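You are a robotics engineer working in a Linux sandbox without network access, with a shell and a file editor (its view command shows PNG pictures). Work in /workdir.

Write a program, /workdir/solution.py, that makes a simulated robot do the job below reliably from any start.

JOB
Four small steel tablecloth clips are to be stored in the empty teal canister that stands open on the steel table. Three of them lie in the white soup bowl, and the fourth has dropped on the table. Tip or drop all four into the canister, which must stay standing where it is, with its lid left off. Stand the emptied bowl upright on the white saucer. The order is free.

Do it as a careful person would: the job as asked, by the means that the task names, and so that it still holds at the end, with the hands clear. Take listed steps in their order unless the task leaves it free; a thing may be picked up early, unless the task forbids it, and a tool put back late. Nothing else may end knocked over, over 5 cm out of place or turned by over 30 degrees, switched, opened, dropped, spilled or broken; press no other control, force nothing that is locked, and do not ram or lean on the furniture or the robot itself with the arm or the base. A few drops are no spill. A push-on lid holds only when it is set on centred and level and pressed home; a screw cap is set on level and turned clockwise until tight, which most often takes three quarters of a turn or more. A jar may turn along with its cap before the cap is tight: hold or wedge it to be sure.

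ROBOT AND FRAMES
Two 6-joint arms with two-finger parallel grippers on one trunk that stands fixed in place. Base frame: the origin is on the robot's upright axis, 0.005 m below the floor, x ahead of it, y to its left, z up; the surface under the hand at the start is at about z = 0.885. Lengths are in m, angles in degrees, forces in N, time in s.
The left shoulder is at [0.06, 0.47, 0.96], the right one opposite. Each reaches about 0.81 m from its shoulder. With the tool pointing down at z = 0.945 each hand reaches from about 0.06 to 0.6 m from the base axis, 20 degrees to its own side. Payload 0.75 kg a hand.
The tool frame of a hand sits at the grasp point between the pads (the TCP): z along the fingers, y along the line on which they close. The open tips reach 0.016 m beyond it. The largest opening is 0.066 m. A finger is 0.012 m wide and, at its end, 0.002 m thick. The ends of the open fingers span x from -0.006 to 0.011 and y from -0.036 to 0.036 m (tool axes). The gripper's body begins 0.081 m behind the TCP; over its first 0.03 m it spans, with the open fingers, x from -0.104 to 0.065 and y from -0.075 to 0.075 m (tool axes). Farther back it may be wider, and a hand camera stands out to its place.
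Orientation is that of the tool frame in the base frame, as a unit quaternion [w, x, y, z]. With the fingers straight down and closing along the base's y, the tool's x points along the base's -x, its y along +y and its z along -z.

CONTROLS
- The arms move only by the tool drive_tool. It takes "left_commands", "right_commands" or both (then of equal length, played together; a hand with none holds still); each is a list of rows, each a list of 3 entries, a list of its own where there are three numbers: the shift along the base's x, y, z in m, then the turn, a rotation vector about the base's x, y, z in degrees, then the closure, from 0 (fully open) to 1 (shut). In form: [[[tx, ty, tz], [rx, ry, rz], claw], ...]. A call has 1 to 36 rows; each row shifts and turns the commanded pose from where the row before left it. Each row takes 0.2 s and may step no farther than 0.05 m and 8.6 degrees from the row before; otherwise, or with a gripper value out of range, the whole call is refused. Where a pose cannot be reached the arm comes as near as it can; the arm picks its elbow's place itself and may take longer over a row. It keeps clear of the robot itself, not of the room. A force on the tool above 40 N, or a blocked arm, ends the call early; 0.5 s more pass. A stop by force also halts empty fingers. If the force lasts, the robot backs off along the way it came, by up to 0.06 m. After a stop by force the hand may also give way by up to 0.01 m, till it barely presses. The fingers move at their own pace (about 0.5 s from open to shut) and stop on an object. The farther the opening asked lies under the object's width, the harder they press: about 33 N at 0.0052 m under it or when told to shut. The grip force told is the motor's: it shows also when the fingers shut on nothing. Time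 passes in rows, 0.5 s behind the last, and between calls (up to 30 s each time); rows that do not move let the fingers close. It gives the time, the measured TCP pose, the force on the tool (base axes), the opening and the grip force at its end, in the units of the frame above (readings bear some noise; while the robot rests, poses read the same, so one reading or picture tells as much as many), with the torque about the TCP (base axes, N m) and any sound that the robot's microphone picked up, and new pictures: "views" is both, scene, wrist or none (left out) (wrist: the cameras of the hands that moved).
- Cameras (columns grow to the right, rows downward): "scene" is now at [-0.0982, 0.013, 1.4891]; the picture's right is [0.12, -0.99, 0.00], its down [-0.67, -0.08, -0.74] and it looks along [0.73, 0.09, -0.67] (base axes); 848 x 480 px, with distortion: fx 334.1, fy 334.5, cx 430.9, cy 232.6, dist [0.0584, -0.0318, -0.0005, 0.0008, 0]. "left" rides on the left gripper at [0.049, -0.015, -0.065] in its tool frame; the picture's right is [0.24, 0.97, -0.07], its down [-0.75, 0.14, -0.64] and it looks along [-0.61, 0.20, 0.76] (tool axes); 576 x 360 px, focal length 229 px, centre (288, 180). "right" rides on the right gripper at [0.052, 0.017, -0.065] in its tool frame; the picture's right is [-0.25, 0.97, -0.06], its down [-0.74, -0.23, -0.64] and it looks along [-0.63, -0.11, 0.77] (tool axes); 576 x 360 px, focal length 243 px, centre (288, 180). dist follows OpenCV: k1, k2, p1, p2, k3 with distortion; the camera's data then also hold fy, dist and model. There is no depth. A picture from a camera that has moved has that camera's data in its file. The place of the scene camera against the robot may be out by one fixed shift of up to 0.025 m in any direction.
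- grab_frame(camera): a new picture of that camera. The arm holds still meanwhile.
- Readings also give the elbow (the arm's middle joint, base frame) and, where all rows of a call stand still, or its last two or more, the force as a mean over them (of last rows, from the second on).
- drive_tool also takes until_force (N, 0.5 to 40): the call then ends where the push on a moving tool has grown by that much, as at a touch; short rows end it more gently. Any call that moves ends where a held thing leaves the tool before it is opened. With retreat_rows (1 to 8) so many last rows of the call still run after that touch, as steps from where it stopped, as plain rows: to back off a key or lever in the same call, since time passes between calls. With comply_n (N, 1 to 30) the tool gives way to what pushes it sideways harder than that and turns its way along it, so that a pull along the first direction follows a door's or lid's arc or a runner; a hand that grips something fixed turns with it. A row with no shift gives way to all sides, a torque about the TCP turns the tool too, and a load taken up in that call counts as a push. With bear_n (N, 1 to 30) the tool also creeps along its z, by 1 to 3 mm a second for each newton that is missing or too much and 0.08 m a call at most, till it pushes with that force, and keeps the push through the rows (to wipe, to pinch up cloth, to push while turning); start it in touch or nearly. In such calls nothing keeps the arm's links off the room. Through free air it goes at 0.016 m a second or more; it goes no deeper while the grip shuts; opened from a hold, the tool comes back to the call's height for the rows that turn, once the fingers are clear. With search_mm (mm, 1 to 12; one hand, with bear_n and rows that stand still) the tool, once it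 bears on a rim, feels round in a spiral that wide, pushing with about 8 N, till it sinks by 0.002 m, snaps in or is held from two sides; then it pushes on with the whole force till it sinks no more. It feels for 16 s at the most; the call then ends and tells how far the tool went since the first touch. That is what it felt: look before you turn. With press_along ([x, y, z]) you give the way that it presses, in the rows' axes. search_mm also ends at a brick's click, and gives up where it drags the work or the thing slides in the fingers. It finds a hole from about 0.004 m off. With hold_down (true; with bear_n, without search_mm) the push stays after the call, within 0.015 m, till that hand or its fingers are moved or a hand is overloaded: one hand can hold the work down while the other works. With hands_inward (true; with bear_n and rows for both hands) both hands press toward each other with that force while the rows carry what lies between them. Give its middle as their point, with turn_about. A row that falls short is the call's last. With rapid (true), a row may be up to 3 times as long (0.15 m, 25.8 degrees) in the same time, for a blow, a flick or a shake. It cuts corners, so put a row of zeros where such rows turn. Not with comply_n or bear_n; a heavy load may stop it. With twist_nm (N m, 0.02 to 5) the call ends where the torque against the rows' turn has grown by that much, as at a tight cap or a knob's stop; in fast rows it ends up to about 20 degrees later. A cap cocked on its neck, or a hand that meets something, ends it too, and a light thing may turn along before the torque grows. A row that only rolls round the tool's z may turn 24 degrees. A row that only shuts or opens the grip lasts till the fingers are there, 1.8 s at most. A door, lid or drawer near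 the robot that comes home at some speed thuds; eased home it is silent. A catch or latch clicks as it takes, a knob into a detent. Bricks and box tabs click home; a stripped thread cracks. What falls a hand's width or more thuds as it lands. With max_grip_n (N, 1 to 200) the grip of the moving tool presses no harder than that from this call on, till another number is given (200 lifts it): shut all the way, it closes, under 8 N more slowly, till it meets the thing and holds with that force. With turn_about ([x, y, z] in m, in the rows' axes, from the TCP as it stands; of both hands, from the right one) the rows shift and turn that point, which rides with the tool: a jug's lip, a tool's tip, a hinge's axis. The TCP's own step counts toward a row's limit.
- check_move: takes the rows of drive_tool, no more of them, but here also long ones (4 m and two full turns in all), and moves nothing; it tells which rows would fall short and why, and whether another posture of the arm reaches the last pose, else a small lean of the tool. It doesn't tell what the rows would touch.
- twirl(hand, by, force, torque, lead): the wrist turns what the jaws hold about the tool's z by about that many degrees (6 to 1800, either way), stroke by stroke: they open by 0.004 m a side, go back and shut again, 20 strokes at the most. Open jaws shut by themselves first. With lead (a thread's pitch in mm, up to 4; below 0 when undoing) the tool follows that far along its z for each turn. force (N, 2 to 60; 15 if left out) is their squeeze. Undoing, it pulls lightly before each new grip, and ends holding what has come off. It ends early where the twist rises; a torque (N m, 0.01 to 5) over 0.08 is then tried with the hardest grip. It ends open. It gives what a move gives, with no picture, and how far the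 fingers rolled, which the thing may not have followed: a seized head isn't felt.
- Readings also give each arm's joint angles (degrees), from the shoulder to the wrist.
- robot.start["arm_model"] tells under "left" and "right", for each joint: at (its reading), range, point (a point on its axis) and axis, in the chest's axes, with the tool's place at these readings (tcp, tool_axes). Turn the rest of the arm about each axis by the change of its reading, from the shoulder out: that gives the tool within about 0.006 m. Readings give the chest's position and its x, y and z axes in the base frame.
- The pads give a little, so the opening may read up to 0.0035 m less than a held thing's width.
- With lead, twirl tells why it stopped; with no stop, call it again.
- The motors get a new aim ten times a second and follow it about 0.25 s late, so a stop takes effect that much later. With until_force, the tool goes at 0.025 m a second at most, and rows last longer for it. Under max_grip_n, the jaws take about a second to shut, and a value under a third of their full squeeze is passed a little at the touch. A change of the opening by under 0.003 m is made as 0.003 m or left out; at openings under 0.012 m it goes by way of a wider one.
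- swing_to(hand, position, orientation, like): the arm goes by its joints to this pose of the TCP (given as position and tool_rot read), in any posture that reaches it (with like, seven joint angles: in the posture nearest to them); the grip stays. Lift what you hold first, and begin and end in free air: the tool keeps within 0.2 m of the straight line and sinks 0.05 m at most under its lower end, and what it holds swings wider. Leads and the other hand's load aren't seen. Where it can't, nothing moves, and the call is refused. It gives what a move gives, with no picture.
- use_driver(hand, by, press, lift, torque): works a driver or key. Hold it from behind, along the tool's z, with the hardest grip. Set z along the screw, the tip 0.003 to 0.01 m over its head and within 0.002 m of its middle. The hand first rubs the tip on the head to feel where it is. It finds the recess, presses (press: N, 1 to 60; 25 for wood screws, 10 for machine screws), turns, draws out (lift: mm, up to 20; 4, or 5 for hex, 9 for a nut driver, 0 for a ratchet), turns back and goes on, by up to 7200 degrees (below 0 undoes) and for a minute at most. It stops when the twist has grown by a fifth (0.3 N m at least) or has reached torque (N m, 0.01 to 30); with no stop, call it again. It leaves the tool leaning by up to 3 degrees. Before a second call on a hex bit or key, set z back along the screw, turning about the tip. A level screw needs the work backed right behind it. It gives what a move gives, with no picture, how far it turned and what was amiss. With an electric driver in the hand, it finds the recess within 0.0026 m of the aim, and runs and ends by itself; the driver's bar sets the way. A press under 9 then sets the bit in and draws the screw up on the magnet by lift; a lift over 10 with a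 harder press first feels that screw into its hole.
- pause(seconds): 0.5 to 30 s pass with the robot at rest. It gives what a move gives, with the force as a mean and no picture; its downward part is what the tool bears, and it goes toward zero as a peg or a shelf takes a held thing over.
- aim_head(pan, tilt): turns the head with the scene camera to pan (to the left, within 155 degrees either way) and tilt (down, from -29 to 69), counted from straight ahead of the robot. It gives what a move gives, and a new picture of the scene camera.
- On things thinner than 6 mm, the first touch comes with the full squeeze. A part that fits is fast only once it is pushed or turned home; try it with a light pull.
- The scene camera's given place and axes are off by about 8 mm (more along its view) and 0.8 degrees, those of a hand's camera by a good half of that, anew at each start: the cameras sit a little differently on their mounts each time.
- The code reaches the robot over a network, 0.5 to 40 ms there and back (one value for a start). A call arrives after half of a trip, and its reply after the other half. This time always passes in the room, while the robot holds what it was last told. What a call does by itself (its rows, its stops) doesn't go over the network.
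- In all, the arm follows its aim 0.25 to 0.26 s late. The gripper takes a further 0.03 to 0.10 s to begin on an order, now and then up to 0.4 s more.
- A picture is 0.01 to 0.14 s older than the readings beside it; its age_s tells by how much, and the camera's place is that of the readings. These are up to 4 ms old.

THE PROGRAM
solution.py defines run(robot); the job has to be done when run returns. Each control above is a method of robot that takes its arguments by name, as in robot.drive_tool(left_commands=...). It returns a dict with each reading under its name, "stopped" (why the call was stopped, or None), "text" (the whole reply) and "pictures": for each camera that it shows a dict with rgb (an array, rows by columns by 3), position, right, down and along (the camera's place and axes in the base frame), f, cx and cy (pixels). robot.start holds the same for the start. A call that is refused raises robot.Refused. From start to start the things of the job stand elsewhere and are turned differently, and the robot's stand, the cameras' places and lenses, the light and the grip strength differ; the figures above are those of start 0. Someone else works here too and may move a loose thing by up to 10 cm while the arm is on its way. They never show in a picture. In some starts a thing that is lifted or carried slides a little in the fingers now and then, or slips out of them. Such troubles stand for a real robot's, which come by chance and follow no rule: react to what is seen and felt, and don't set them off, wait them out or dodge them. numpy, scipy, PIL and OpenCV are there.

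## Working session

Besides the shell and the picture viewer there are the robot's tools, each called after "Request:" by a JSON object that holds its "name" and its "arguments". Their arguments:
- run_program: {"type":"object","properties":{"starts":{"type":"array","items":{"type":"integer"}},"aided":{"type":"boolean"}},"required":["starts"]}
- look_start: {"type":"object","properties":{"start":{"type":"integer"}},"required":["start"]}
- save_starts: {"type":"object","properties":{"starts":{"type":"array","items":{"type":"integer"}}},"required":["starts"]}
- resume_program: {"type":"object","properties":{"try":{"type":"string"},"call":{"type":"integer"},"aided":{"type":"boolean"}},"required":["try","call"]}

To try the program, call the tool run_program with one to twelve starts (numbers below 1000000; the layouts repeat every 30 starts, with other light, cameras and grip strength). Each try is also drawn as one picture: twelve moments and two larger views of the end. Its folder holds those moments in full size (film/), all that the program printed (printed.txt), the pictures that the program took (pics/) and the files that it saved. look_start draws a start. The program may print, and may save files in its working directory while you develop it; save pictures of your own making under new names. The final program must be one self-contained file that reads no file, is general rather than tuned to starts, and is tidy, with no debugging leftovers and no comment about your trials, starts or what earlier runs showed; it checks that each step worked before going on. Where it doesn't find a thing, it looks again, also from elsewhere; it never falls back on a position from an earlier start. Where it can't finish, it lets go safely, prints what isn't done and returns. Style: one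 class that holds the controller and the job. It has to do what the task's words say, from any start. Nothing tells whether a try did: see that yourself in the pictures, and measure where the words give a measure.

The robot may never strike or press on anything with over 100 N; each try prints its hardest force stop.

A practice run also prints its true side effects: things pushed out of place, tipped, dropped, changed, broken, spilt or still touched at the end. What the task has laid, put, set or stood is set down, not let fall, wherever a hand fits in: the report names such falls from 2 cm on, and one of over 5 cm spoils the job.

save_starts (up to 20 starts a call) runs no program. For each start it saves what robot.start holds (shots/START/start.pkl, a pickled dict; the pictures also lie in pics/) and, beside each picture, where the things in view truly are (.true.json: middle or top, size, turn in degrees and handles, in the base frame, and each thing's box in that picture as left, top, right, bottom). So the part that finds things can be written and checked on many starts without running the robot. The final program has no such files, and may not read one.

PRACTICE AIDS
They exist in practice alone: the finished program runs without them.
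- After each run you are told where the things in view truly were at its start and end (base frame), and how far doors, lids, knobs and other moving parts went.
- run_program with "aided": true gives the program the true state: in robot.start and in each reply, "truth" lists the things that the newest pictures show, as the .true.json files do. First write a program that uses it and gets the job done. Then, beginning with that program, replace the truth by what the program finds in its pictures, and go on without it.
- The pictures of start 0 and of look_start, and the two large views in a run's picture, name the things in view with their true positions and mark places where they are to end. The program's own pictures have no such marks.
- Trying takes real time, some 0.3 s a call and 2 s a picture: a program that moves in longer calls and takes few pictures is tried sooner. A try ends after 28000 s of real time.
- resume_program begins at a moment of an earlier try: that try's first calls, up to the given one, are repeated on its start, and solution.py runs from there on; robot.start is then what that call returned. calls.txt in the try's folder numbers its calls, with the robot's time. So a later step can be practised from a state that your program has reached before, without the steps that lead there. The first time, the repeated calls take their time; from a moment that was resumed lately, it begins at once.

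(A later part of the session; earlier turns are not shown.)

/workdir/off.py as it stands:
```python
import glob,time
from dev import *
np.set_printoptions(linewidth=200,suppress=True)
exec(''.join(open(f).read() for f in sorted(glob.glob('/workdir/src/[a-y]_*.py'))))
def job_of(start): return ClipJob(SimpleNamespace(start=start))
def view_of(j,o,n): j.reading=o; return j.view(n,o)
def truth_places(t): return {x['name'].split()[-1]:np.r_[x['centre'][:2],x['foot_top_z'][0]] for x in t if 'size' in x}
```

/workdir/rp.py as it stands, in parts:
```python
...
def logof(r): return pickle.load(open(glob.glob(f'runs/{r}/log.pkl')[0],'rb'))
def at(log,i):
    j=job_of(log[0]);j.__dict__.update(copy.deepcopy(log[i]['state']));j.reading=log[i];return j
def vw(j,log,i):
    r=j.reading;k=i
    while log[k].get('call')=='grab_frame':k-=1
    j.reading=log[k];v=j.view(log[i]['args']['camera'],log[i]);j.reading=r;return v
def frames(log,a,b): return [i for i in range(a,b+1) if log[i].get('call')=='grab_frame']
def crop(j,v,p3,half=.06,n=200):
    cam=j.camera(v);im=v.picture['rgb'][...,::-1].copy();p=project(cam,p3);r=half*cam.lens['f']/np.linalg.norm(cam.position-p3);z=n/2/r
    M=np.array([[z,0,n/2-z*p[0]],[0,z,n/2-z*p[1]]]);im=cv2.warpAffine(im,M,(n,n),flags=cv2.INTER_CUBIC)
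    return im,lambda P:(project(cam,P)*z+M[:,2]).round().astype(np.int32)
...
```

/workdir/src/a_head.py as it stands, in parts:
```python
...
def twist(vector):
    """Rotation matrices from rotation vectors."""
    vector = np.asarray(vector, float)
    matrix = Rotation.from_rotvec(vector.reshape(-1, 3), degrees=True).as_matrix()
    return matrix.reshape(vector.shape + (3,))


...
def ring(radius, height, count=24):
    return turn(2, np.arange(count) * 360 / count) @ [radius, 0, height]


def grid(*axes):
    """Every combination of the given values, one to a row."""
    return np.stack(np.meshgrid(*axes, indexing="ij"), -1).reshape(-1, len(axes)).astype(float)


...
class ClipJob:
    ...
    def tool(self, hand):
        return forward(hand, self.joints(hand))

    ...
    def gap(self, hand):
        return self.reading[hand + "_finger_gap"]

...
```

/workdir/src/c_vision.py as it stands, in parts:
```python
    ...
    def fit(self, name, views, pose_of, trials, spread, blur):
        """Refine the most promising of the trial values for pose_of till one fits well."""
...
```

Request:
{"name": "run_program", "arguments": {"starts": [22,44,47,1,28,10,23,4], "aided": true}}

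```text
start 22: the program ran to its end; ended at 363 s after 174 calls; force stops 0; side effects: none; picture: runs/012_start22/film.png
truly, at the start (base frame, m): tablecloth clip middle [0.542, -0.265, 0.913], turned 89.0 degrees; canister middle [0.435, -0.111, 0.952], turned -179.0 degrees; tablecloth clip middle [0.533, -0.247, 0.924], turned -102.0 degrees; tablecloth clip middle [0.546, -0.269, 0.9], turned -144.0 degrees; tablecloth clip middle [0.444, 0.054, 0.892], turned -119.0 degrees; soup bowl middle [0.546, -0.265, 0.914], turned -83.0 degrees; saucer middle [0.683, -0.162, 0.893], turned 11.0 degrees; stained napkin middle [0.473, 0.41, 0.886], its own corners [[0.237, 0.486, 0.885], [0.392, 0.176, 0.885], [0.71, 0.332, 0.886], [0.554, 0.648, 0.887]], 99% lying open
truly, at the end (base frame, m): tablecloth clip middle [0.427, -0.106, 0.896], turned 143.0 degrees; canister middle [0.436, -0.112, 0.952], turned -179.0 degrees; tablecloth clip middle [0.461, -0.089, 0.91], turned 131.0 degrees; tablecloth clip middle [0.41, -0.117, 0.894], turned -75.0 degrees; tablecloth clip middle [0.457, -0.132, 0.911], turned 37.0 degrees; soup bowl middle [0.685, -0.161, 0.923], turned -171.0 degrees; saucer middle [0.683, -0.162, 0.893], turned 11.0 degrees; stained napkin middle [0.473, 0.41, 0.886], its own corners [[0.237, 0.486, 0.885], [0.392, 0.176, 0.885], [0.71, 0.332, 0.886], [0.554, 0.648, 0.887]], 99% lying open; wine cork middle [0.675, 0.011, 0.906], turned -83.0 degrees; lid middle [0.641, 0.128, 0.907], turned -83.0 degrees
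All clips are in the canister, and the bowl stands on the saucer.

start 44: the program ran to its end; ended at 307 s after 148 calls; force stops 0; side effects: none; picture: runs/012_start44/film.png
truly, at the start (base frame, m): tablecloth clip middle [0.464, -0.274, 0.898], turned -132.0 degrees; canister middle [0.352, -0.031, 0.951], turned -100.0 degrees; tablecloth clip middle [0.474, -0.264, 0.911], turned -89.0 degrees; tablecloth clip middle [0.478, -0.247, 0.898], turned -13.0 degrees; tablecloth clip middle [0.378, 0.159, 0.89], turned -85.0 degrees; soup bowl middle [0.459, -0.258, 0.913], turned -95.0 degrees; saucer middle [0.629, -0.174, 0.892], turned 160.0 degrees; stained napkin middle [0.521, 0.418, 0.885], its own corners [[0.305, 0.539, 0.884], [0.395, 0.204, 0.884], [0.738, 0.295, 0.885], [0.647, 0.636, 0.886]], 99% lying open
truly, at the end (base frame, m): tablecloth clip middle [0.34, -0.037, 0.908], turned -131.0 degrees; canister middle [0.352, -0.031, 0.951], turned -100.0 degrees; tablecloth clip middle [0.344, -0.031, 0.894], turned -73.0 degrees; tablecloth clip middle [0.364, -0.006, 0.906], turned 130.0 degrees; tablecloth clip middle [0.382, -0.048, 0.899], turned -87.0 degrees; soup bowl middle [0.63, -0.174, 0.922], turned -88.0 degrees; saucer middle [0.629, -0.174, 0.892], turned 160.0 degrees; stained napkin middle [0.521, 0.418, 0.885], its own corners [[0.305, 0.539, 0.884], [0.395, 0.204, 0.884], [0.738, 0.295, 0.885], [0.647, 0.636, 0.886]], 99% lying open; lid middle [0.631, 0.109, 0.906], turned -95.0 degrees
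truly, parts that move: iron heat dial turns from 0 (shut) to 270 (open) degrees: 0 at the start, 0 to 0 on the way, 0 at the end
All clips are in the canister, and the bowl stands on the saucer.

start 47: the program ran to its end; ended at 369 s after 180 calls; force stops 0; side effects: none; picture: runs/012_start47/film.png
truly, at the start (base frame, m): tablecloth clip middle [0.53, -0.074, 0.91], turned -120.0 degrees; canister middle [0.43, 0.117, 0.949], turned 147.0 degrees; tablecloth clip middle [0.515, -0.027, 0.92], turned -170.0 degrees; tablecloth clip middle [0.514, -0.051, 0.896], turned 0.0 degrees; tablecloth clip middle [0.344, 0.346, 0.888], turned 61.0 degrees; soup bowl middle [0.519, -0.051, 0.91], turned -83.0 degrees; saucer middle [0.637, 0.124, 0.889], turned -171.0 degrees; napkin middle [0.558, -0.339, 0.882], its own corners [[0.366, -0.158, 0.884], [0.381, -0.522, 0.882], [0.741, -0.513, 0.882], [0.726, -0.15, 0.883]], 100% lying open
truly, at the end (base frame, m): tablecloth clip middle [0.435, 0.103, 0.892], turned 72.0 degrees; canister middle [0.431, 0.117, 0.949], turned 147.0 degrees; tablecloth clip middle [0.419, 0.134, 0.91], turned 125.0 degrees; tablecloth clip middle [0.43, 0.145, 0.892], turned -9.0 degrees; tablecloth clip middle [0.439, 0.104, 0.906], turned 49.0 degrees; soup bowl middle [0.637, 0.123, 0.919], turned -106.0 degrees; saucer middle [0.637, 0.124, 0.889], turned -171.0 degrees; wine cork middle [0.648, 0.226, 0.902], turned -83.0 degrees; lid middle [0.614, 0.343, 0.903], turned -83.0 degrees; napkin middle [0.558, -0.339, 0.882], its own corners [[0.366, -0.158, 0.884], [0.381, -0.522, 0.882], [0.741, -0.513, 0.882], [0.726, -0.15, 0.883]], 100% lying open; glass cloth middle [0.854, 0.24, 0.884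], its own corners [[0.732, 0.317, 0.882], [0.732, 0.31, 0.884], [0.74, 0.313, 0.886], [0.742, 0.316, 0.888]], 26% lying open
All clips are in the canister, and the bowl stands on the saucer.

start 1: the program ran to its end; ended at 393 s after 180 calls; force stops 0; side effects: none; picture: runs/012_start1/film.png
truly, at the start (base frame, m): tablecloth clip middle [0.53, -0.363, 0.913], turned -143.0 degrees; canister middle [0.464, -0.14, 0.955], turned 54.0 degrees; tablecloth clip middle [0.552, -0.334, 0.908], turned -58.0 degrees; tablecloth clip middle [0.517, -0.323, 0.902], turned 76.0 degrees; tablecloth clip middle [0.536, 0.082, 0.894], turned 95.0 degrees; soup bowl middle [0.526, -0.334, 0.916], turned -92.0 degrees; saucer middle [0.684, -0.236, 0.895], turned -8.0 degrees; stained napkin middle [0.549, 0.345, 0.888], its own corners [[0.326, 0.453, 0.888], [0.435, 0.124, 0.888], [0.772, 0.234, 0.888], [0.662, 0.569, 0.889]], 99% lying open
truly, at the end (base frame, m): tablecloth clip middle [0.464, -0.109, 0.898], turned 135.0 degrees; canister middle [0.464, -0.142, 0.955], turned 54.0 degrees; tablecloth clip middle [0.473, -0.139, 0.904], turned -112.0 degrees; tablecloth clip middle [0.482, -0.149, 0.898], turned 69.0 degrees; tablecloth clip middle [0.447, -0.164, 0.91], turned 129.0 degrees; soup bowl middle [0.687, -0.235, 0.925], turned -55.0 degrees; saucer middle [0.684, -0.236, 0.895], turned -8.0 degrees; wine cork middle [0.692, -0.078, 0.908], turned -92.0 degrees; lid middle [0.675, 0.042, 0.909], turned -92.0 degrees; stained napkin middle [0.549, 0.345, 0.888], its own corners [[0.326, 0.453, 0.888], [0.435, 0.124, 0.888], [0.772, 0.234, 0.888], [0.662, 0.569, 0.889]], 99% lying open
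All clips are in the canister, and the bowl stands on the saucer.

start 28: the program ran to its end; ended at 409 s after 192 calls; force stops 0; side effects: none; picture: runs/012_start28/film.png
truly, at the start (base frame, m): tablecloth clip middle [0.512, -0.067, 0.911], turned -111.0 degrees; canister middle [0.371, 0.101, 0.942], turned -77.0 degrees; tablecloth clip middle [0.534, -0.043, 0.903], turned -53.0 degrees; tablecloth clip middle [0.516, -0.041, 0.889], turned 152.0 degrees; tablecloth clip middle [0.396, 0.255, 0.881], turned -60.0 degrees; soup bowl middle [0.513, -0.048, 0.904], turned -83.0 degrees; saucer middle [0.619, 0.075, 0.883], turned -83.0 degrees; napkin middle [0.551, -0.336, 0.875], its own corners [[0.359, -0.156, 0.877], [0.374, -0.519, 0.876], [0.734, -0.51, 0.876], [0.719, -0.147, 0.876]], 100% lying open
truly, at the end (base frame, m): tablecloth clip middle [0.359, 0.088, 0.885], turned -30.0 degrees; canister middle [0.372, 0.101, 0.942], turned -77.0 degrees; tablecloth clip middle [0.37, 0.133, 0.904], turned -146.0 degrees; tablecloth clip middle [0.405, 0.095, 0.899], turned -98.0 degrees; tablecloth clip middle [0.362, 0.085, 0.899], turned -38.0 degrees; soup bowl middle [0.622, 0.07, 0.913], turned -73.0 degrees; saucer middle [0.619, 0.075, 0.883], turned -83.0 degrees; wine cork middle [0.641, 0.229, 0.896], turned -83.0 degrees; lid middle [0.608, 0.345, 0.897], turned -83.0 degrees; napkin middle [0.551, -0.336, 0.875], its own corners [[0.359, -0.156, 0.877], [0.374, -0.519, 0.876], [0.734, -0.51, 0.876], [0.719, -0.147, 0.876]], 100% lying open
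Trying again: there is no free place for the bowl
All clips are in the canister, and the bowl stands on the saucer.

start 10: the program ran to its end; ended at 385 s after 184 calls; force stops 5, the hardest at 40 N; side effects: none; picture: runs/012_start10/film.png
truly, at the start (base frame, m): tablecloth clip middle [0.514, -0.198, 0.906], turned 168.0 degrees; canister middle [0.378, 0.102, 0.956], turned -85.0 degrees; tablecloth clip middle [0.502, -0.165, 0.915], turned -52.0 degrees; tablecloth clip middle [0.516, -0.165, 0.903], turned 20.0 degrees; tablecloth clip middle [0.494, 0.111, 0.895], turned 97.0 degrees; soup bowl middle [0.511, -0.176, 0.917], turned -87.0 degrees; saucer middle [0.659, -0.134, 0.896], turned 178.0 degrees; stained napkin middle [0.475, 0.502, 0.889], its own corners [[0.243, 0.591, 0.889], [0.381, 0.272, 0.889], [0.707, 0.411, 0.889], [0.568, 0.736, 0.89]], 99% lying open
truly, at the end (base frame, m): tablecloth clip middle [0.377, 0.085, 0.906], turned 70.0 degrees; canister middle [0.377, 0.103, 0.956], turned -85.0 degrees; tablecloth clip middle [0.373, 0.127, 0.899], turned -177.0 degrees; tablecloth clip middle [0.393, 0.095, 0.904], turned -81.0 degrees; tablecloth clip middle [0.342, 0.104, 0.917], turned -80.0 degrees; soup bowl middle [0.661, -0.134, 0.926], turned -139.0 degrees; saucer middle [0.659, -0.134, 0.896], turned 178.0 degrees; lid middle [0.627, 0.212, 0.91], turned -87.0 degrees; wine cork middle [0.655, 0.093, 0.909], turned -87.0 degrees; napkin middle [0.533, -0.466, 0.889], its own corners [[0.351, -0.275, 0.89], [0.346, -0.638, 0.889], [0.706, -0.65, 0.889], [0.712, -0.286, 0.889]], 100% lying open
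Trying again: stopped in row 26 (right hand): the force on the tool passed its limit at 40 N (the readings are from after the stop); the commanded pose is now the measured one
Trying again: stopped in row 4 (right hand): the force on the tool passed its limit at 40 N (the readings are from after the stop); the commanded pose is now the measured one
Trying again: stopped in row 20 (right hand): the force on the tool passed its limit at 40 N (the readings are from after the stop); the commanded pose is now the measured one
All clips are in the canister, and the bowl stands on the saucer.

start 23: the program ran to its end; ended at 165 s after 80 calls; force stops 0; side effects: used soup bowl is still touched; picture: runs/012_start23/film.png
truly, at the start (base frame, m): tablecloth clip middle [0.491, -0.171, 0.884], turned -127.0 degrees; canister middle [0.37, 0.101, 0.938], turned 111.0 degrees; tablecloth clip middle [0.483, -0.141, 0.896], turned -89.0 degrees; tablecloth clip middle [0.502, -0.143, 0.884], turned -7.0 degrees; tablecloth clip middle [0.492, 0.257, 0.876], turned 136.0 degrees; soup bowl middle [0.486, -0.15, 0.899], turned -94.0 degrees; saucer middle [0.637, -0.095, 0.878], turned -5.0 degrees; stained napkin middle [0.535, 0.527, 0.871], its own corners [[0.316, 0.644, 0.871], [0.413, 0.311, 0.871], [0.754, 0.408, 0.871], [0.656, 0.748, 0.872]], 99% lying open
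truly, at the end (base frame, m): tablecloth clip middle [0.388, 0.077, 0.882], turned -97.0 degrees; canister middle [0.37, 0.101, 0.938], turned 111.0 degrees; tablecloth clip middle [0.36, 0.136, 0.88], turned 159.0 degrees; tablecloth clip middle [0.391, 0.113, 0.889], turned 8.0 degrees; tablecloth clip middle [0.492, 0.257, 0.876], turned 136.0 degrees; soup bowl middle [0.615, -0.11, 0.981], turned -112.0 degrees; saucer middle [0.637, -0.095, 0.878], turned -5.0 degrees; wine cork middle [0.662, 0.099, 0.891], turned -94.0 degrees; glass cloth middle [0.851, -0.173, 0.873], its own corners [[0.746, -0.076, 0.871], [0.744, -0.082, 0.873], [0.753, -0.081, 0.875], [0.755, -0.078, 0.876]], 26% lying open; lid middle [0.65, 0.22, 0.892], turned -94.0 degrees; napkin middle [0.473, -0.44, 0.871], its own corners [[0.316, -0.228, 0.872], [0.266, -0.588, 0.871], [0.622, -0.644, 0.871], [0.672, -0.284, 0.871]], 100% lying open; glass cloth middle [0.867, 0.076, 0.873], its own corners [[0.762, 0.174, 0.871], [0.76, 0.167, 0.873], [0.769, 0.168, 0.875], [0.771, 0.171, 0.876]], 26% lying open
Trying again: there is no free place for the bowl
Trying again: there is no free place for the bowl
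Trying again: there is no free place for the bowl
Trying again: there is no free place for the bowl
Trying again: there is no free place for the bowl
Trying again: there is no free place for the bowl
Trying again: there is no free place for the bowl
Trying again: there is no free place for the bowl
Trying again: there is no free place for the bowl
Trying again: there is no free place for the bowl
Trying again: there is no free place for the bowl
Trying again: there is no free place for the bowl
Trying again: there is no free place for the bowl
Trying again: there is no free place for the bowl
Trying again: there is no free place for the bowl
Trying again: there is no free place for the bowl
Trying again: there is no free place for the bowl
Trying again: there is no free place for the bowl
Trying again: there is no free place for the bowl
Trying again: there is no free place for the bowl
Trying again: there is no free place for the bowl
Trying again: there is no free place for the bowl
Trying again: there is no free place for the bowl
Trying again: there is no free place for the bowl
Trying again: there is no free place for the bowl
Trying again: there is no free place for the bowl
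Trying again: there is no free place for the bowl
Trying again: there is no free place for the bowl
Trying again: there is no free place for the bowl
Trying again: there is no free place for the bowl
Trying again: there is no free place for the bowl
Trying again: there is no free place for the bowl
Trying again: there is no free place for the bowl
Trying again: there is no free place for the bowl
Trying again: there is no free place for the bowl
Trying again: there is no free place for the bowl
Trying again: there is no free place for the bowl
Trying again: there is no free place for the bowl
Trying again: there is no free place for the bowl
Trying again: there is no free place for the bowl
Trying again: there is no free place for the bowl
Trying again: there is no free place for the bowl
The hands are not clear: there is no free place for the bowl
Not done: the bowl has not been seen empty.
Not done: the bowl does not stand on the saucer.
Not done: a clip may still lie outside the canister.

start 4: the program ran to its end; ended at 402 s after 192 calls; force stops 5, the hardest at 40 N; side effects: none; picture: runs/012_start4/film.png
truly, at the start (base frame, m): tablecloth clip middle [0.459, -0.136, 0.905], turned -145.0 degrees; canister middle [0.33, 0.112, 0.948], turned 162.0 degrees; tablecloth clip middle [0.478, -0.106, 0.897], turned -63.0 degrees; tablecloth clip middle [0.449, -0.107, 0.895], turned -176.0 degrees; tablecloth clip middle [0.452, 0.206, 0.887], turned 75.0 degrees; soup bowl middle [0.456, -0.107, 0.909], turned -93.0 degrees; saucer middle [0.508, 0.072, 0.888], turned 9.0 degrees; napkin middle [0.448, -0.397, 0.881], its own corners [[0.287, -0.188, 0.882], [0.243, -0.549, 0.881], [0.6, -0.599, 0.881], [0.644, -0.238,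 0.882]], 100% lying open; stained napkin middle [0.492, 0.571, 0.881], its own corners [[0.271, 0.684, 0.881], [0.374, 0.353, 0.881], [0.713, 0.456, 0.881], [0.609, 0.794, 0.882]], 99% lying open
truly, at the end (base frame, m): tablecloth clip middle [0.316, 0.121, 0.891], turned 58.0 degrees; canister middle [0.33, 0.112, 0.948], turned 162.0 degrees; tablecloth clip middle [0.342, 0.098, 0.891], turned -91.0 degrees; tablecloth clip middle [0.314, 0.1, 0.903], turned -52.0 degrees; tablecloth clip middle [0.352, 0.086, 0.896], turned 5.0 degrees; soup bowl middle [0.51, 0.069, 0.918], turned 31.0 degrees; saucer middle [0.508, 0.072, 0.888], turned 9.0 degrees; napkin middle [0.448, -0.397, 0.881], its own corners [[0.287, -0.188, 0.882], [0.243, -0.549, 0.881], [0.6, -0.599, 0.881], [0.644, -0.238, 0.882]], 100% lying open; wine cork middle [0.627, 0.145, 0.901], turned -93.0 degrees; lid middle [0.613, 0.266, 0.902], turned -93.0 degrees
truly, parts that move: iron heat dial turns from 0 (shut) to 270 (open) degrees: 0 at the start, 0 to 0 on the way, 0 at the end
Trying again: stopped in row 1 (right hand): the force on the tool passed its limit at 40 N (the readings are from after the stop); the commanded pose is now the measured one
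Trying again: stopped in row 11 (right hand): the force on the tool passed its limit at 40 N (the readings are from after the stop); the commanded pose is now the measured one
Trying again: stopped in row 3 (right hand): the force on the tool passed its limit at 40 N (the readings are from after the stop); the commanded pose is now the measured one
All clips are in the canister, and the bowl stands on the saucer.
```

```bash
cd /workdir && python3 rep.py 012 2>&1 | cut -c1-220 | awk '!seen[$0]++' | head -80
```

```text
012_start1 t 0 Fmax 38 cal ['scene:0.9818,left:0.9822,right:0.9172'] conf .47 .45 .16 | hold 5 8 | thuds pour drop_clip
     CLIP at [126] [0.362 0.012 0.894] tilt 0 ['take_stock', 'look']
012_start4 t 0 Fmax 39 cal ['scene:0.9863,left:0.9551,right:0.9430'] conf .35 - - - | hold 7 9 64 58 2 | thuds pour pour drop_clip
     [72]   X drive RuntimeError('stopped in row 1 (right hand): the force on the tool passed its limit at 40 N (the readings are from after the stop); the commanded pose is n
     [77]   X drive RuntimeError('stopped in row 11 (right hand): the force on the tool passed its limit at 40 N (the readings are from after the stop); the commanded pose is 
     [78]   X drive RuntimeError('stopped in row 3 (right hand): the force on the tool passed its limit at 40 N (the readings are from after the stop); the commanded pose is n
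     [79]   X drive RuntimeError('stopped in row 4 (right hand): the force on the tool passed its limit at 40 N (the readings are from after the stop); the commanded pose is n
     [80]   X drive RuntimeError('stopped in row 3 (right hand): the force on the tool passed its limit at 40 N (the readings are from after the stop); the commanded pose is n
012_start10 t 0 Fmax 37 cal ['scene:0.9819,left:0.9287,right:0.9347'] conf .57 | hold 4 5 6 | thuds pour drop_clip
     [67]   X drive RuntimeError('stopped in row 26 (right hand): the force on the tool passed its limit at 40 N (the readings are from after the stop); the commanded pose is 
     [68]   X drive RuntimeError('stopped in row 3 (right hand): the force on the tool passed its limit at 40 N (the readings are from after the stop); the commanded pose is n
     [69]   X drive RuntimeError('stopped in row 4 (right hand): the force on the tool passed its limit at 40 N (the readings are from after the stop); the commanded pose is n
     [70]   X drive RuntimeError('stopped in row 4 (right hand): the force on the tool passed its limit at 40 N (the readings are from after the stop); the commanded pose is n
     [85]   X drive RuntimeError('stopped in row 20 (right hand): the force on the tool passed its limit at 40 N (the readings are from after the stop); the commanded pose is 
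012_start22 t 0 Fmax 33 cal ['scene:0.9682,left:0.9535,right:0.9551'] conf .54 .44 | hold 17 8 | thuds pour drop_clip
     CLIP at [129] [0.336 0.008 0.892] tilt 0 ['take_stock', 'look']
012_start23 t 0 Fmax 31 cal ['scene:0.9777,left:0.9718,right:0.9271'] conf | hold 5 61 | thuds pour pour
     [78]   X hand_over RuntimeError('there is no free place for the bowl')
012_start28 t 0 Fmax 30 cal ['scene:0.9865,left:0.9631,right:0.9198'] conf .48 .20 - .15 | hold 56 55 1 54 55 53 52 | thuds pour drop_clip
     MOVE bowl [49-66] [-0.153 -0.022  0.   ] tilt 0 ['take_stock', 'look']
     [107]   X hand_over RuntimeError('there is no free place for the bowl')
012_start44 t 0 Fmax 33 cal ['scene:0.9915,left:0.9639,right:0.9460'] conf .50 .15 .26 .15 | hold 8 4 | thuds pour pour
012_start47 t 0 Fmax 31 cal ['scene:0.9860,left:0.9275,right:0.9471'] conf .42 .25 .19 .16 .18 | hold 9 3 | thuds pour
     MOVE bowl [46-63] [-0.165  0.017  0.   ] tilt 0 ['take_stock', 'look']
```

```bash
cd /workdir && cat rp.py t14.py; grep -n -A45 '> take_bowl' runs/012_start23/trace.txt | cut -c1-200 | head -70
```

```text
from off import *
import pickle,sys,copy,warnings
warnings.simplefilter('ignore')
def logof(r): return pickle.load(open(glob.glob(f'runs/{r}/log.pkl')[0],'rb'))
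def at(log,i):
    j=job_of(log[0]);j.__dict__.update(copy.deepcopy(log[i]['state']));j.reading=log[i];return j
def vw(j,log,i):
    r=j.reading;k=i
    while log[k].get('call')=='grab_frame':k-=1
    j.reading=log[k];v=j.view(log[i]['args']['camera'],log[i]);j.reading=r;return v
def frames(log,a,b): return [i for i in range(a,b+1) if log[i].get('call')=='grab_frame']
def crop(j,v,p3,half=.06,n=200):
    cam=j.camera(v);im=v.picture['rgb'][...,::-1].copy();p=project(cam,p3);r=half*cam.lens['f']/np.linalg.norm(cam.position-p3);z=n/2/r
    M=np.array([[z,0,n/2-z*p[0]],[0,z,n/2-z*p[1]]]);im=cv2.warpAffine(im,M,(n,n),flags=cv2.INTER_CUBIC)
    return im,lambda P:(project(cam,P)*z+M[:,2]).round().astype(np.int32)
def drawclip(j,v,c):
    im,pr=crop(j,v,c.middle)
    for s in(-1,1): cv2.polylines(im,[pr(c.middle+c.size*(CLIP_CORNERS+s*CLIP_WIDTH/2*UP)@c.axes.T)],False,(0,0,255),1)
    return im
def showmap(m,p=None,r=40,n=200):
    e=m.edges;hsv=np.uint8(np.dstack([np.angle(e)%(2*np.pi)/np.pi*90,0*e.real+255,np.abs(e)*255]));im=cv2.cvtColor(hsv,cv2.COLOR_HSV2BGR);im[m.worth==0]=70
    if p is None: return im[::-1,::-1].copy()
    a,b=((p-MAP_CELLS[0,0])[:2]/MAP_STEP).astype(int)
    return cv2.resize(np.pad(im,((r,r),(r,r),(0,0)))[a:a+2*r,b:b+2*r][::-1,::-1],(n,n),interpolation=cv2.INTER_NEAREST)
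def rect(j,v,p,half=.06,n=200):
    g=np.linspace(half,-half,n);P=grid(p[0]+g,p[1]+g,[j.table+.0065]).reshape(n,n,3)
    return cv2.remap(v.picture['rgb'][...,::-1].copy(),project(j.camera(v),P).astype(np.float32),None,cv2.INTER_CUBIC)
def jac(h,q):
    t,a=forward(h,q+np.vstack([np.eye(6)*.01,np.zeros(6)]))
    return np.c_[(t[:6]-t[6]),np.radians(twist_between(np.repeat(a[6:],6,0),a[:6]))].T/np.radians(.01)
def scat(x,y,c=None,title='',n=230):
    im=np.full((n,n,3),255,np.uint8);x=np.array(x);y=np.array(y);X=(x-x.min())/np.ptp(x)*(n-30)+15;Y=n-15-(y-y.min())/np.ptp(y)*(n-45)
    for k,(a,b) in enumerate(zip(X,Y)): cv2.circle(im,(int(a),int(b)),2,[(255,0,0),(0,0,255),(0,160,0),(0,0,0)][int(c[k])] if c is not None else (255,0,0),-1)
    cv2.putText(im,f'{title}',(2,10),0,.38,(0,0,0));cv2.putText(im,f'x {x.min():.2f}..{x.max():.2f} y {y.min():.2f}..{y.max():.2f}',(2,22),0,.38,(0,0,0));cv2.rectangle(im,(0,0),(n-1,n-1),(128,)*3);return im
from rp import *
from t10 import setup,fake
rng=np.random.default_rng(int(sys.argv[2]) if len(sys.argv)>2 else 0);J=float(sys.argv[1])
for s in range(30):
    j,clip=setup(s);d,t=load(s);r0=j.reading;j.reading=d;j.overview=j.table_map(j.view('scene',d));j.reading=r0;out=[]
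    for k in range(50):
        n=list(PROFILE)[rng.integers(3)];p=j.places[n]+J*turn(2,rng.uniform(0,360))[:,0]
        if all(span(p-j.places[m])>.14 for m in PROFILE if m!=n) and p[0]>.28: j.places[n]=p;out+=[n,p[:2].round(2)]*(J>0);break
    def sd(path):
        t,a=forward(j.held.hand,path[-1]);j.places['bowl']=t+a@j.held.foot;out.append(f"RELAY{j.places['bowl'][:2].round(2)}")
    j.set_down=sd;full=True
    try:
      for k in range(6):
        j.held=None;held,paths=j.plan_bowl(np.zeros((1,3)) if full else ())
        out+=[held.hand[0],int(np.degrees(np.arcsin(held.axes[2,1])).round()),'take',j.plan_standing(held,j.places['bowl'],tilts=(0,6))[1].round(2)];j.held=held
        if full:
            b,l,r=j.plan_pour(held,paths[0][0])
            if r<=j.least_rating(): j.hand_over();continue
            out+=['pour',int(b),int(l),r.round(2)];full=False;j.handovers=0
        r=j.plan_placing(held)[1]
        if r<=j.least_rating(): j.hand_over();continue
        out+=['place',r.round(2)];break
      else: out=out[:14]+['FAILED']
    except RuntimeError as e: out.append(e)
    if 'RELAY' in str(out) or any(isinstance(x,float) and x<.6 or isinstance(x,Exception) for x in out): print(s,*out)
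37:[43] > take_bowl
38-[43]    plan_bowl [<hand=right foot=[0.036, -0.041, 0.046]>,[arr(3, 6),arr(3, 6),arr(10, 6)]] 0.1s
39-[44]     drive travel left err [-1.8  1.4  1.9] [ 0.1 -0.5  0.2  0.3 -0.1  0. ] h 0.471 gap 0.066 F 22
40-[45]    grip ('right', 0.03) 0.0299 0.1
41-[46]     drive travel right err [-0.1 -1.9  1.6] [-0.3 -0.2 -0.1 -0.1  0.5 -0. ] h 0.102 gap 0.0299 F 6
42-[48]    fit bowl [scene,left] <foot=[0.484, -0.149, 0.871] in_view=154 support=0.9416>
43-[48]    fit canister [scene,left] <foot=[0.367, 0.101, 0.87] in_view=208 support=0.9183>
44-[48]    follow 0.0009 0.0s
45-[49]     drive glide right err [-0.4  0.2 -0.5] [-0.   0.   0.2  0.3 -0.1 -0.5] h 0.074 gap 0.0299 F 5
46-[50]     drive glide right err [-0.1  0.9 -0.8] [ 0.2  0.3 -0.4 -0.5  0.2  0.5] h 0.043 gap 0.0299 F 12
47-[51]    grip ('right', 0) 0.008 26.2
48-[52]     drive glide right err [-1.4 -1.2 -0.3] [-0.1 -0.1  0.3  0.1  0.3 -0.6] h 0.069 gap 0.008 F 13
49-[53]     drive glide right err [ 1.2 -1.3  0.3] [-0.2 -0.1  0.1 -0.1 -0.2  0.2] h 0.119 gap 0.008 F 18
50-[53] > pour
51-[54]     drive travel right err [-1.9  1.5 -1.7] [ 0.2  0.3 -0.3 -0.1  0.1  0.3] h 0.209 gap 0.008 F 12
52-[56]    fit bowl [scene,left] <foot=[0.271, 0.135, 1.039] in_view=72 support=0.8194>
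53-[56]    check_hold 0.0055 0.1s
54-[56]    fit canister [scene,left] <foot=[0.367, 0.101, 0.87] in_view=110 support=0.9364>
55-[56]    follow 0.0000 0.0s
56-[57]     drive settle right err [ 1.1 -0.9  4.8] [-0.1 -0.4 -0.2  0.   0.1 -0.3] h 0.197 gap 0.008 F 31
57-[58]     drive pour right err [ 0.9 -0.3  3.9] [-0.2 -0.3  0.   0.6 -0.2 -0.7] h 0.221 gap 0.008 F 21
58-[59]     drive pour right err [ -0.3   0.9 -14.6] [ 0.1  1.   0.4 -0.2  0.3  0. ] h 0.221 gap 0.008 F 6
59-[61]    fit canister [scene,left] <foot=[0.367, 0.102, 0.87] in_view=114 support=0.9386>
60-[61]    follow 0.0001 0.0s
61-[62]     drive settle right err [-0.5 -0.1  9.9] [ 0.  -0.5 -0.5  0.  -0.2 -0. ] h 0.245 gap 0.008 F 12
62-[63]     drive settle right err [ 2.4  0.7 -6.2] [-0.2  0.5  0.3  0.1 -0.3 -0.2] h 0.229 gap 0.008 F 2
63-[64]     drive settle right err [-1.4 -1.9  3. ] [-0.1 -0.2 -0.2 -0.1  0.7  0.3] h 0.239 gap 0.008 F 18
64-[65]     drive pour right err [ 0.1  2.2 -8.8] [ 0.2  0.7  0.2 -0.1 -0.3 -0.2] h 0.237 gap 0.008 F 23
65-[66]     drive settle right err [-0.7 -1.3 10.5] [-0.  -0.7 -0.3  0.3 -0.1  0.1] h 0.256 gap 0.008 F 11
66-[67]     drive settle right err [ 0.9  0.6 -6.6] [-0.   0.5  0.2 -0.   0.  -0.3] h 0.239 gap 0.008 F 3
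67-[68]     drive settle right err [ 0.5 -0.1  2.1] [-0.  -0.  -0.3 -0.   0.   0.1] h 0.248 gap 0.008 F 12
68-[69]    ! None ['heard: thud']
69-[69]     drive pour right err [-0.6  1.8 -1.2] [ 0.1  0.4 -0.6 -0.1  0.1  0.5] h 0.252 gap 0.008 F 5
70-[70]    ! None ['heard: thud']
71-[70]     drive pour right err [ 1.9 -0.7  1.1] [-0.2  0.  -0.1  0.3  0.   0.1] h 0.258 gap 0.0078 F 7
72-[71]     drive pour right err [-0.6  0.9 -0.4] [ 0.1 -0.1  0.1 -0.2 -0.3 -0.2] h 0.252 gap 0.0076 F 2
73-[72]     drive pour right err [ 0.  -1.4  0.6] [-0.1 -0.3  0.5  0.1  0.2 -0.3] h 0.244 gap 0.0076 F 4
74-[73]     drive pour right err [ 1.8 -0.4  1. ] [-0.1  0.2 -0.4  0.3 -0.   0.1] h 0.245 gap 0.0076 F 28
75-[75]     drive pour right err [  1.1   0.9 -10. ] [ 0.1  0.5  0.9 -0.7 -0.7  0.3] h 0.202 gap 0.0076 F 2
76-[75] > stand_bowl
77-[76]     drive travel right err [ 1.6 -0.6 -1.3] [-0.1  0.4 -0.5 -0.3  0.3  0.4] h 0.123 gap 0.0076 F 4
78-[78]    fit bowl [scene,left] <foot=[0.617, -0.131, 0.986] in_view=72 support=0.7361>
79-[78]    check_hold 0.0612 0.1s
80-[78]    fit saucer [scene,left] <foot=[0.635, -0.093, 0.87] in_view=81 support=0.9630>
81-[78]    follow 0.0010 0.0s
82-[78] > hand_over
```

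```bash
cd /workdir && cat > t15.py <<'E'
from rp import *
import re
for r in sys.argv[1:]:
    log=logof(r)
    for i,e in enumerate(log):
        st=e.get('state')
        if st and st['held'] and st['held'].name=='bowl' and e.get('call')=='grab_frame' and e['args']['camera']=='scene':
            T=[x for x in e.get('truth',[]) if 'bowl' in x['name']]
            if not T: continue
            j=at(log,i);h=j.held;k=i
            while log[k].get('call')=='grab_frame':k-=1
            j.reading=log[k]
            t,a=j.tool(h.hand);mid=t+a@(h.foot+.029*h.axes[:,2]);tilt=np.degrees(np.arccos((a@h.axes)[2,2]))
            print(r,i,e['stack'][2:4],'model-true',np.round((mid-T[0]['centre'])*1000),'tilt model %.0f true %s'%(tilt,T[0]['tilt']),'gap',j.gap(h.hand))
E
python3 t15.py 012_start23 012_start28 012_start4 012_start22 012_start10
```

```text
012_start23 55 ['next_step', 'pour'] model-true [ 0.  2. -1.] tilt model 0 true 1 gap 0.008
012_start23 60 ['next_step', 'pour'] model-true [-1.  0.  0.] tilt model 50 true 50 gap 0.008
012_start23 77 ['next_step', 'stand_bowl'] model-true [-2. -1.  1.] tilt model 0 true 4 gap 0.0076
012_start28 84 ['next_step', 'pour'] model-true [7. 7. 3.] tilt model 0 true 3 gap 0.0062
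012_start28 87 ['next_step', 'pour'] model-true [-22.  10.   7.] tilt model 0 true 32 gap 0.0062
012_start28 90 ['next_step', 'pour'] model-true [7. 4. 3.] tilt model 1 true 1 gap 0.0062
012_start28 95 ['next_step', 'pour'] model-true [7. 5. 2.] tilt model 50 true 49 gap 0.0062
012_start28 106 ['next_step', 'stand_bowl'] model-true [6. 8. 3.] tilt model 0 true 1 gap 0.006
012_start28 109 ['next_step', 'stand_bowl'] model-true [ 4. 27. 23.] tilt model 1 true 29 gap 0.006
012_start28 112 ['next_step', 'stand_bowl'] model-true [7. 7. 1.] tilt model 1 true 1 gap 0.006
012_start28 115 ['next_step', 'stand_bowl'] model-true [ 6. 28. 20.] tilt model 0 true 29 gap 0.006
012_start4 53 ['next_step', 'pour'] model-true [-3.  6.  1.] tilt model 0 true 3 gap 0.0076
012_start4 59 ['next_step', 'pour'] model-true [-3.  3.  1.] tilt model 50 true 50 gap 0.0073
012_start4 73 ['next_step', 'pour'] model-true [-2. -1.  1.] tilt model 1 true 6 gap 0.0073
012_start4 111 ['next_step', 'stand_bowl'] model-true [ 2.  1. -2.] tilt model 0 true 1 gap 0.0064
012_start4 114 ['next_step', 'stand_bowl'] model-true [30. 21. -8.] tilt model 0 true 35 gap 0.0064
012_start4 117 ['next_step', 'stand_bowl'] model-true [ 4.  4. -1.] tilt model 1 true 2 gap 0.0064
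012_start22 58 ['next_step', 'pour'] model-true [-2.  2.  5.] tilt model 0 true 8 gap 0.006
012_start22 63 ['next_step', 'pour'] model-true [ 2. -1. -1.] tilt model 50 true 50 gap 0.006
012_start22 74 ['next_step', 'stand_bowl'] model-true [ 1. -2. -4.] tilt model 0 true 5 gap 0.0042
012_start10 54 ['next_step', 'pour'] model-true [ 1. -0. -1.] tilt model 0 true 1 gap 0.0078
012_start10 59 ['next_step', 'pour'] model-true [ 5. -2. -1.] tilt model 50 true 49 gap 0.0078
012_start10 72 ['next_step', 'pour'] model-true [ 3. -3. -4.] tilt model 1 true 4 gap 0.0075
012_start10 77 ['next_step', 'pour'] model-true [ 3. -2. -0.] tilt model 50 true 49 gap 0.0075
012_start10 116 ['next_step', 'stand_bowl'] model-true [ 3.  0. -4.] tilt model 1 true 1 gap 0.0072
```

```bash
cd /workdir && cat > t16.py <<'E'
from rp import *
ims=[]
for r in sorted(glob.glob('runs/012*/log.pkl')+glob.glob('runs/007*/log.pkl')+glob.glob('runs/006*/log.pkl')):
    r=r.split('/')[1];log=logof(r);h0=None
    for i,e in enumerate(log):
        st=e.get('state')
        if not(st and st['held'] and st['held'].name=='bowl'): h0=None;continue
        h0=h0 or st['held']
        if e.get('call')=='grab_frame' and e['args']['camera']=='scene':
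            j=at(log,i);j.held=h=h0;k=i
            while log[k].get('call')=='grab_frame':k-=1
            j.reading=log[k];tcp,tool=j.tool(h.hand)
            if (tool@h.axes)[2,2]<.8: continue
            views=[vw(j,log,m) for m in frames(log,i,i+1)]
            def pose_of(values):
                t=twist(values[...,3:]);return tcp+(values[...,:3]+t@h.foot)@tool.T,tool@t@h.axes
            sp=np.array([0.005, 0.003, 0.006, 7, 14, 7])
            a=j.fit('bowl',views,pose_of,np.zeros((1,6)),sp,.004)
            b=j.fit('bowl',views,pose_of,grid([0], [0], [-0.006, 0, 0.006, 0.012], [-8, 0, 8], np.arange(-30, 31, 6), [-8, 0, 8]),sp,.004)
            f=lambda x:'%.2f n%d ang %.0f'%(x.support,x.in_view,np.degrees(np.arccos(x.axes[:,2]@tool@h.axes[:,2])))
            print(r,i,e['stack'][3],'null',f(a),'| wide',f(b))
            if a.support<.8:
                row=[]
                for v in views:
                    im,pr=crop(j,v,a.foot+.03*a.axes[:,2],.11,200)
                    for x,c in((a,(0,255,0)),(b,(0,0,255))): cv2.polylines(im,[pr(x.foot+ring(.062,.055)@x.axes.T)],True,c,1)
                    row.append(im)
                ims.append(np.hstack(row+[row[0]*0]*(2-len(row))))
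ims+=[ims[0]*0]*(-len(ims)%3)
cv2.imwrite('v/a.png',np.vstack([np.hstack(ims[k:k+3]) for k in range(0,len(ims),3)]))
E
python3 t16.py | awk '{ if ($5<0.86 || $13>12) print }'
```

```text
006_start1 53 pour null 0.83 n70 ang 2 | wide 0.83 n70 ang 2
006_start1 69 stand_bowl null 0.70 n76 ang 5 | wide 0.71 n76 ang 4
006_start10 54 pour null 0.89 n137 ang 0 | wide 0.89 n137 ang 0
006_start10 69 stand_bowl null 0.67 n105 ang 2 | wide 0.70 n105 ang 2
006_start2 54 pour null 0.88 n145 ang 3 | wide 0.88 n144 ang 3
006_start2 69 stand_bowl null 0.84 n136 ang 3 | wide 0.82 n136 ang 3
006_start22 56 pour null 0.85 n140 ang 0 | wide 0.86 n141 ang 0
006_start22 71 stand_bowl null 0.72 n129 ang 6 | wide 0.74 n130 ang 6
006_start29 54 pour null 0.85 n138 ang 1 | wide 0.86 n138 ang 1
006_start29 72 stand_bowl null 0.57 n127 ang 8 | wide 0.58 n128 ang 8
006_start4 53 pour null 0.84 n142 ang 1 | wide 0.84 n142 ang 1
006_start4 68 stand_bowl null 0.68 n131 ang 3 | wide 0.69 n131 ang 3
007_start33 55 pour null 0.69 n144 ang 3 | wide 0.69 n144 ang 3
007_start33 71 stand_bowl null 0.52 n135 ang 4 | wide 0.53 n135 ang 4
007_start36 54 pour null 0.76 n74 ang 2 | wide 0.76 n74 ang 2
007_start36 70 stand_bowl null 0.55 n60 ang 4 | wide 0.59 n56 ang 5
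007_start37 56 pour null 0.73 n143 ang 3 | wide 0.73 n143 ang 3
007_start37 72 stand_bowl null 0.60 n134 ang 5 | wide 0.61 n134 ang 5
007_start38 54 pour null 0.90 n62 ang 5 | wide 0.90 n62 ang 6
007_start38 70 stand_bowl null 0.51 n43 ang 5 | wide 0.62 n40 ang 3
007_start39 57 pour null 0.87 n144 ang 5 | wide 0.87 n143 ang 5
007_start39 72 stand_bowl null 0.70 n94 ang 4 | wide 0.72 n93 ang 4
007_start41 50 pour null 0.71 n139 ang 1 | wide 0.71 n139 ang 1
007_start41 66 stand_bowl null 0.50 n130 ang 4 | wide 0.55 n130 ang 4
007_start42 54 pour null 0.97 n59 ang 6 | wide 0.97 n59 ang 6
007_start42 70 stand_bowl null 0.71 n41 ang 5 | wide 0.70 n43 ang 5
007_start43 54 pour null 0.92 n143 ang 1 | wide 0.92 n143 ang 1
007_start43 70 stand_bowl null 0.66 n129 ang 3 | wide 0.67 n129 ang 3
007_start44 53 pour null 0.76 n50 ang 3 | wide 0.72 n50 ang 3
007_start44 70 stand_bowl null 0.79 n62 ang 5 | wide 0.83 n65 ang 5
007_start44 99 pour null 0.88 n64 ang 0 | wide 0.90 n63 ang 1
007_start44 116 stand_bowl null 0.69 n55 ang 5 | wide 0.73 n55 ang 5
007_start44 145 pour null 0.88 n65 ang 1 | wide 0.88 n65 ang 1
007_start44 161 stand_bowl null 0.63 n60 ang 2 | wide 0.66 n58 ang 2
007_start44 190 pour null 0.88 n60 ang 5 | wide 0.90 n60 ang 5
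007_start44 207 stand_bowl null 0.73 n56 ang 6 | wide 0.78 n54 ang 6
007_start45 56 pour null 0.77 n140 ang 0 | wide 0.77 n140 ang 0
007_start45 72 stand_bowl null 0.72 n119 ang 1 | wide 0.77 n115 ang 1
007_start46 53 pour null 0.78 n82 ang 4 | wide 0.79 n81 ang 4
007_start46 68 stand_bowl null 0.70 n71 ang 3 | wide 0.71 n65 ang 2
007_start47 85 pour null 0.95 n57 ang 3 | wide 0.95 n57 ang 3
007_start47 102 stand_bowl null 0.68 n90 ang 3 | wide 0.71 n90 ang 3
012_start1 54 pour null 0.88 n69 ang 3 | wide 0.90 n69 ang 3
012_start1 70 stand_bowl null 0.70 n73 ang 5 | wide 0.70 n73 ang 5
012_start10 54 pour null 0.84 n138 ang 1 | wide 0.84 n138 ang 1
012_start10 72 pour null 0.77 n137 ang 1 | wide 0.77 n137 ang 1
012_start10 116 stand_bowl null 0.52 n130 ang 1 | wide 0.52 n130 ang 1
012_start22 58 pour null 0.84 n143 ang 9 | wide 0.84 n143 ang 9
012_start22 74 stand_bowl null 0.78 n135 ang 10 | wide 0.78 n134 ang 10
012_start23 55 pour null 0.83 n71 ang 1 | wide 0.82 n72 ang 1
012_start23 77 stand_bowl null 0.60 n91 ang 4 | wide 0.60 n91 ang 4
012_start28 84 pour null 0.69 n64 ang 3 | wide 0.78 n67 ang 33
012_start28 87 pour null 0.69 n71 ang 3 | wide 0.69 n72 ang 3
012_start28 90 pour null 0.64 n61 ang 2 | wide 0.66 n62 ang 2
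012_start28 106 stand_bowl null 0.56 n78 ang 3 | wide 0.92 n64 ang 31
012_start28 109 stand_bowl null 0.74 n99 ang 4 | wide 0.81 n95 ang 5
012_start28 112 stand_bowl null 0.59 n90 ang 3 | wide 0.88 n59 ang 31
012_start28 115 stand_bowl null 0.75 n106 ang 4 | wide 0.78 n100 ang 4
012_start4 53 pour null 0.73 n136 ang 3 | wide 0.73 n136 ang 3
012_start4 73 pour null 0.72 n137 ang 7 | wide 0.72 n138 ang 7
012_start4 111 stand_bowl null 0.62 n119 ang 3 | wide 0.74 n105 ang 36
012_start4 114 stand_bowl null 0.61 n121 ang 3 | wide 0.60 n121 ang 3
012_start4 117 stand_bowl null 0.58 n126 ang 3 | wide 0.62 n128 ang 3
012_start44 53 pour null 0.75 n40 ang 3 | wide 0.75 n40 ang 3
012_start44 68 stand_bowl null 0.84 n68 ang 5 | wide 0.84 n68 ang 5
012_start47 79 pour null 0.90 n48 ang 4 | wide 0.94 n47 ang 4
012_start47 96 stand_bowl null 0.65 n98 ang 3 | wide 0.66 n98 ang 3
```

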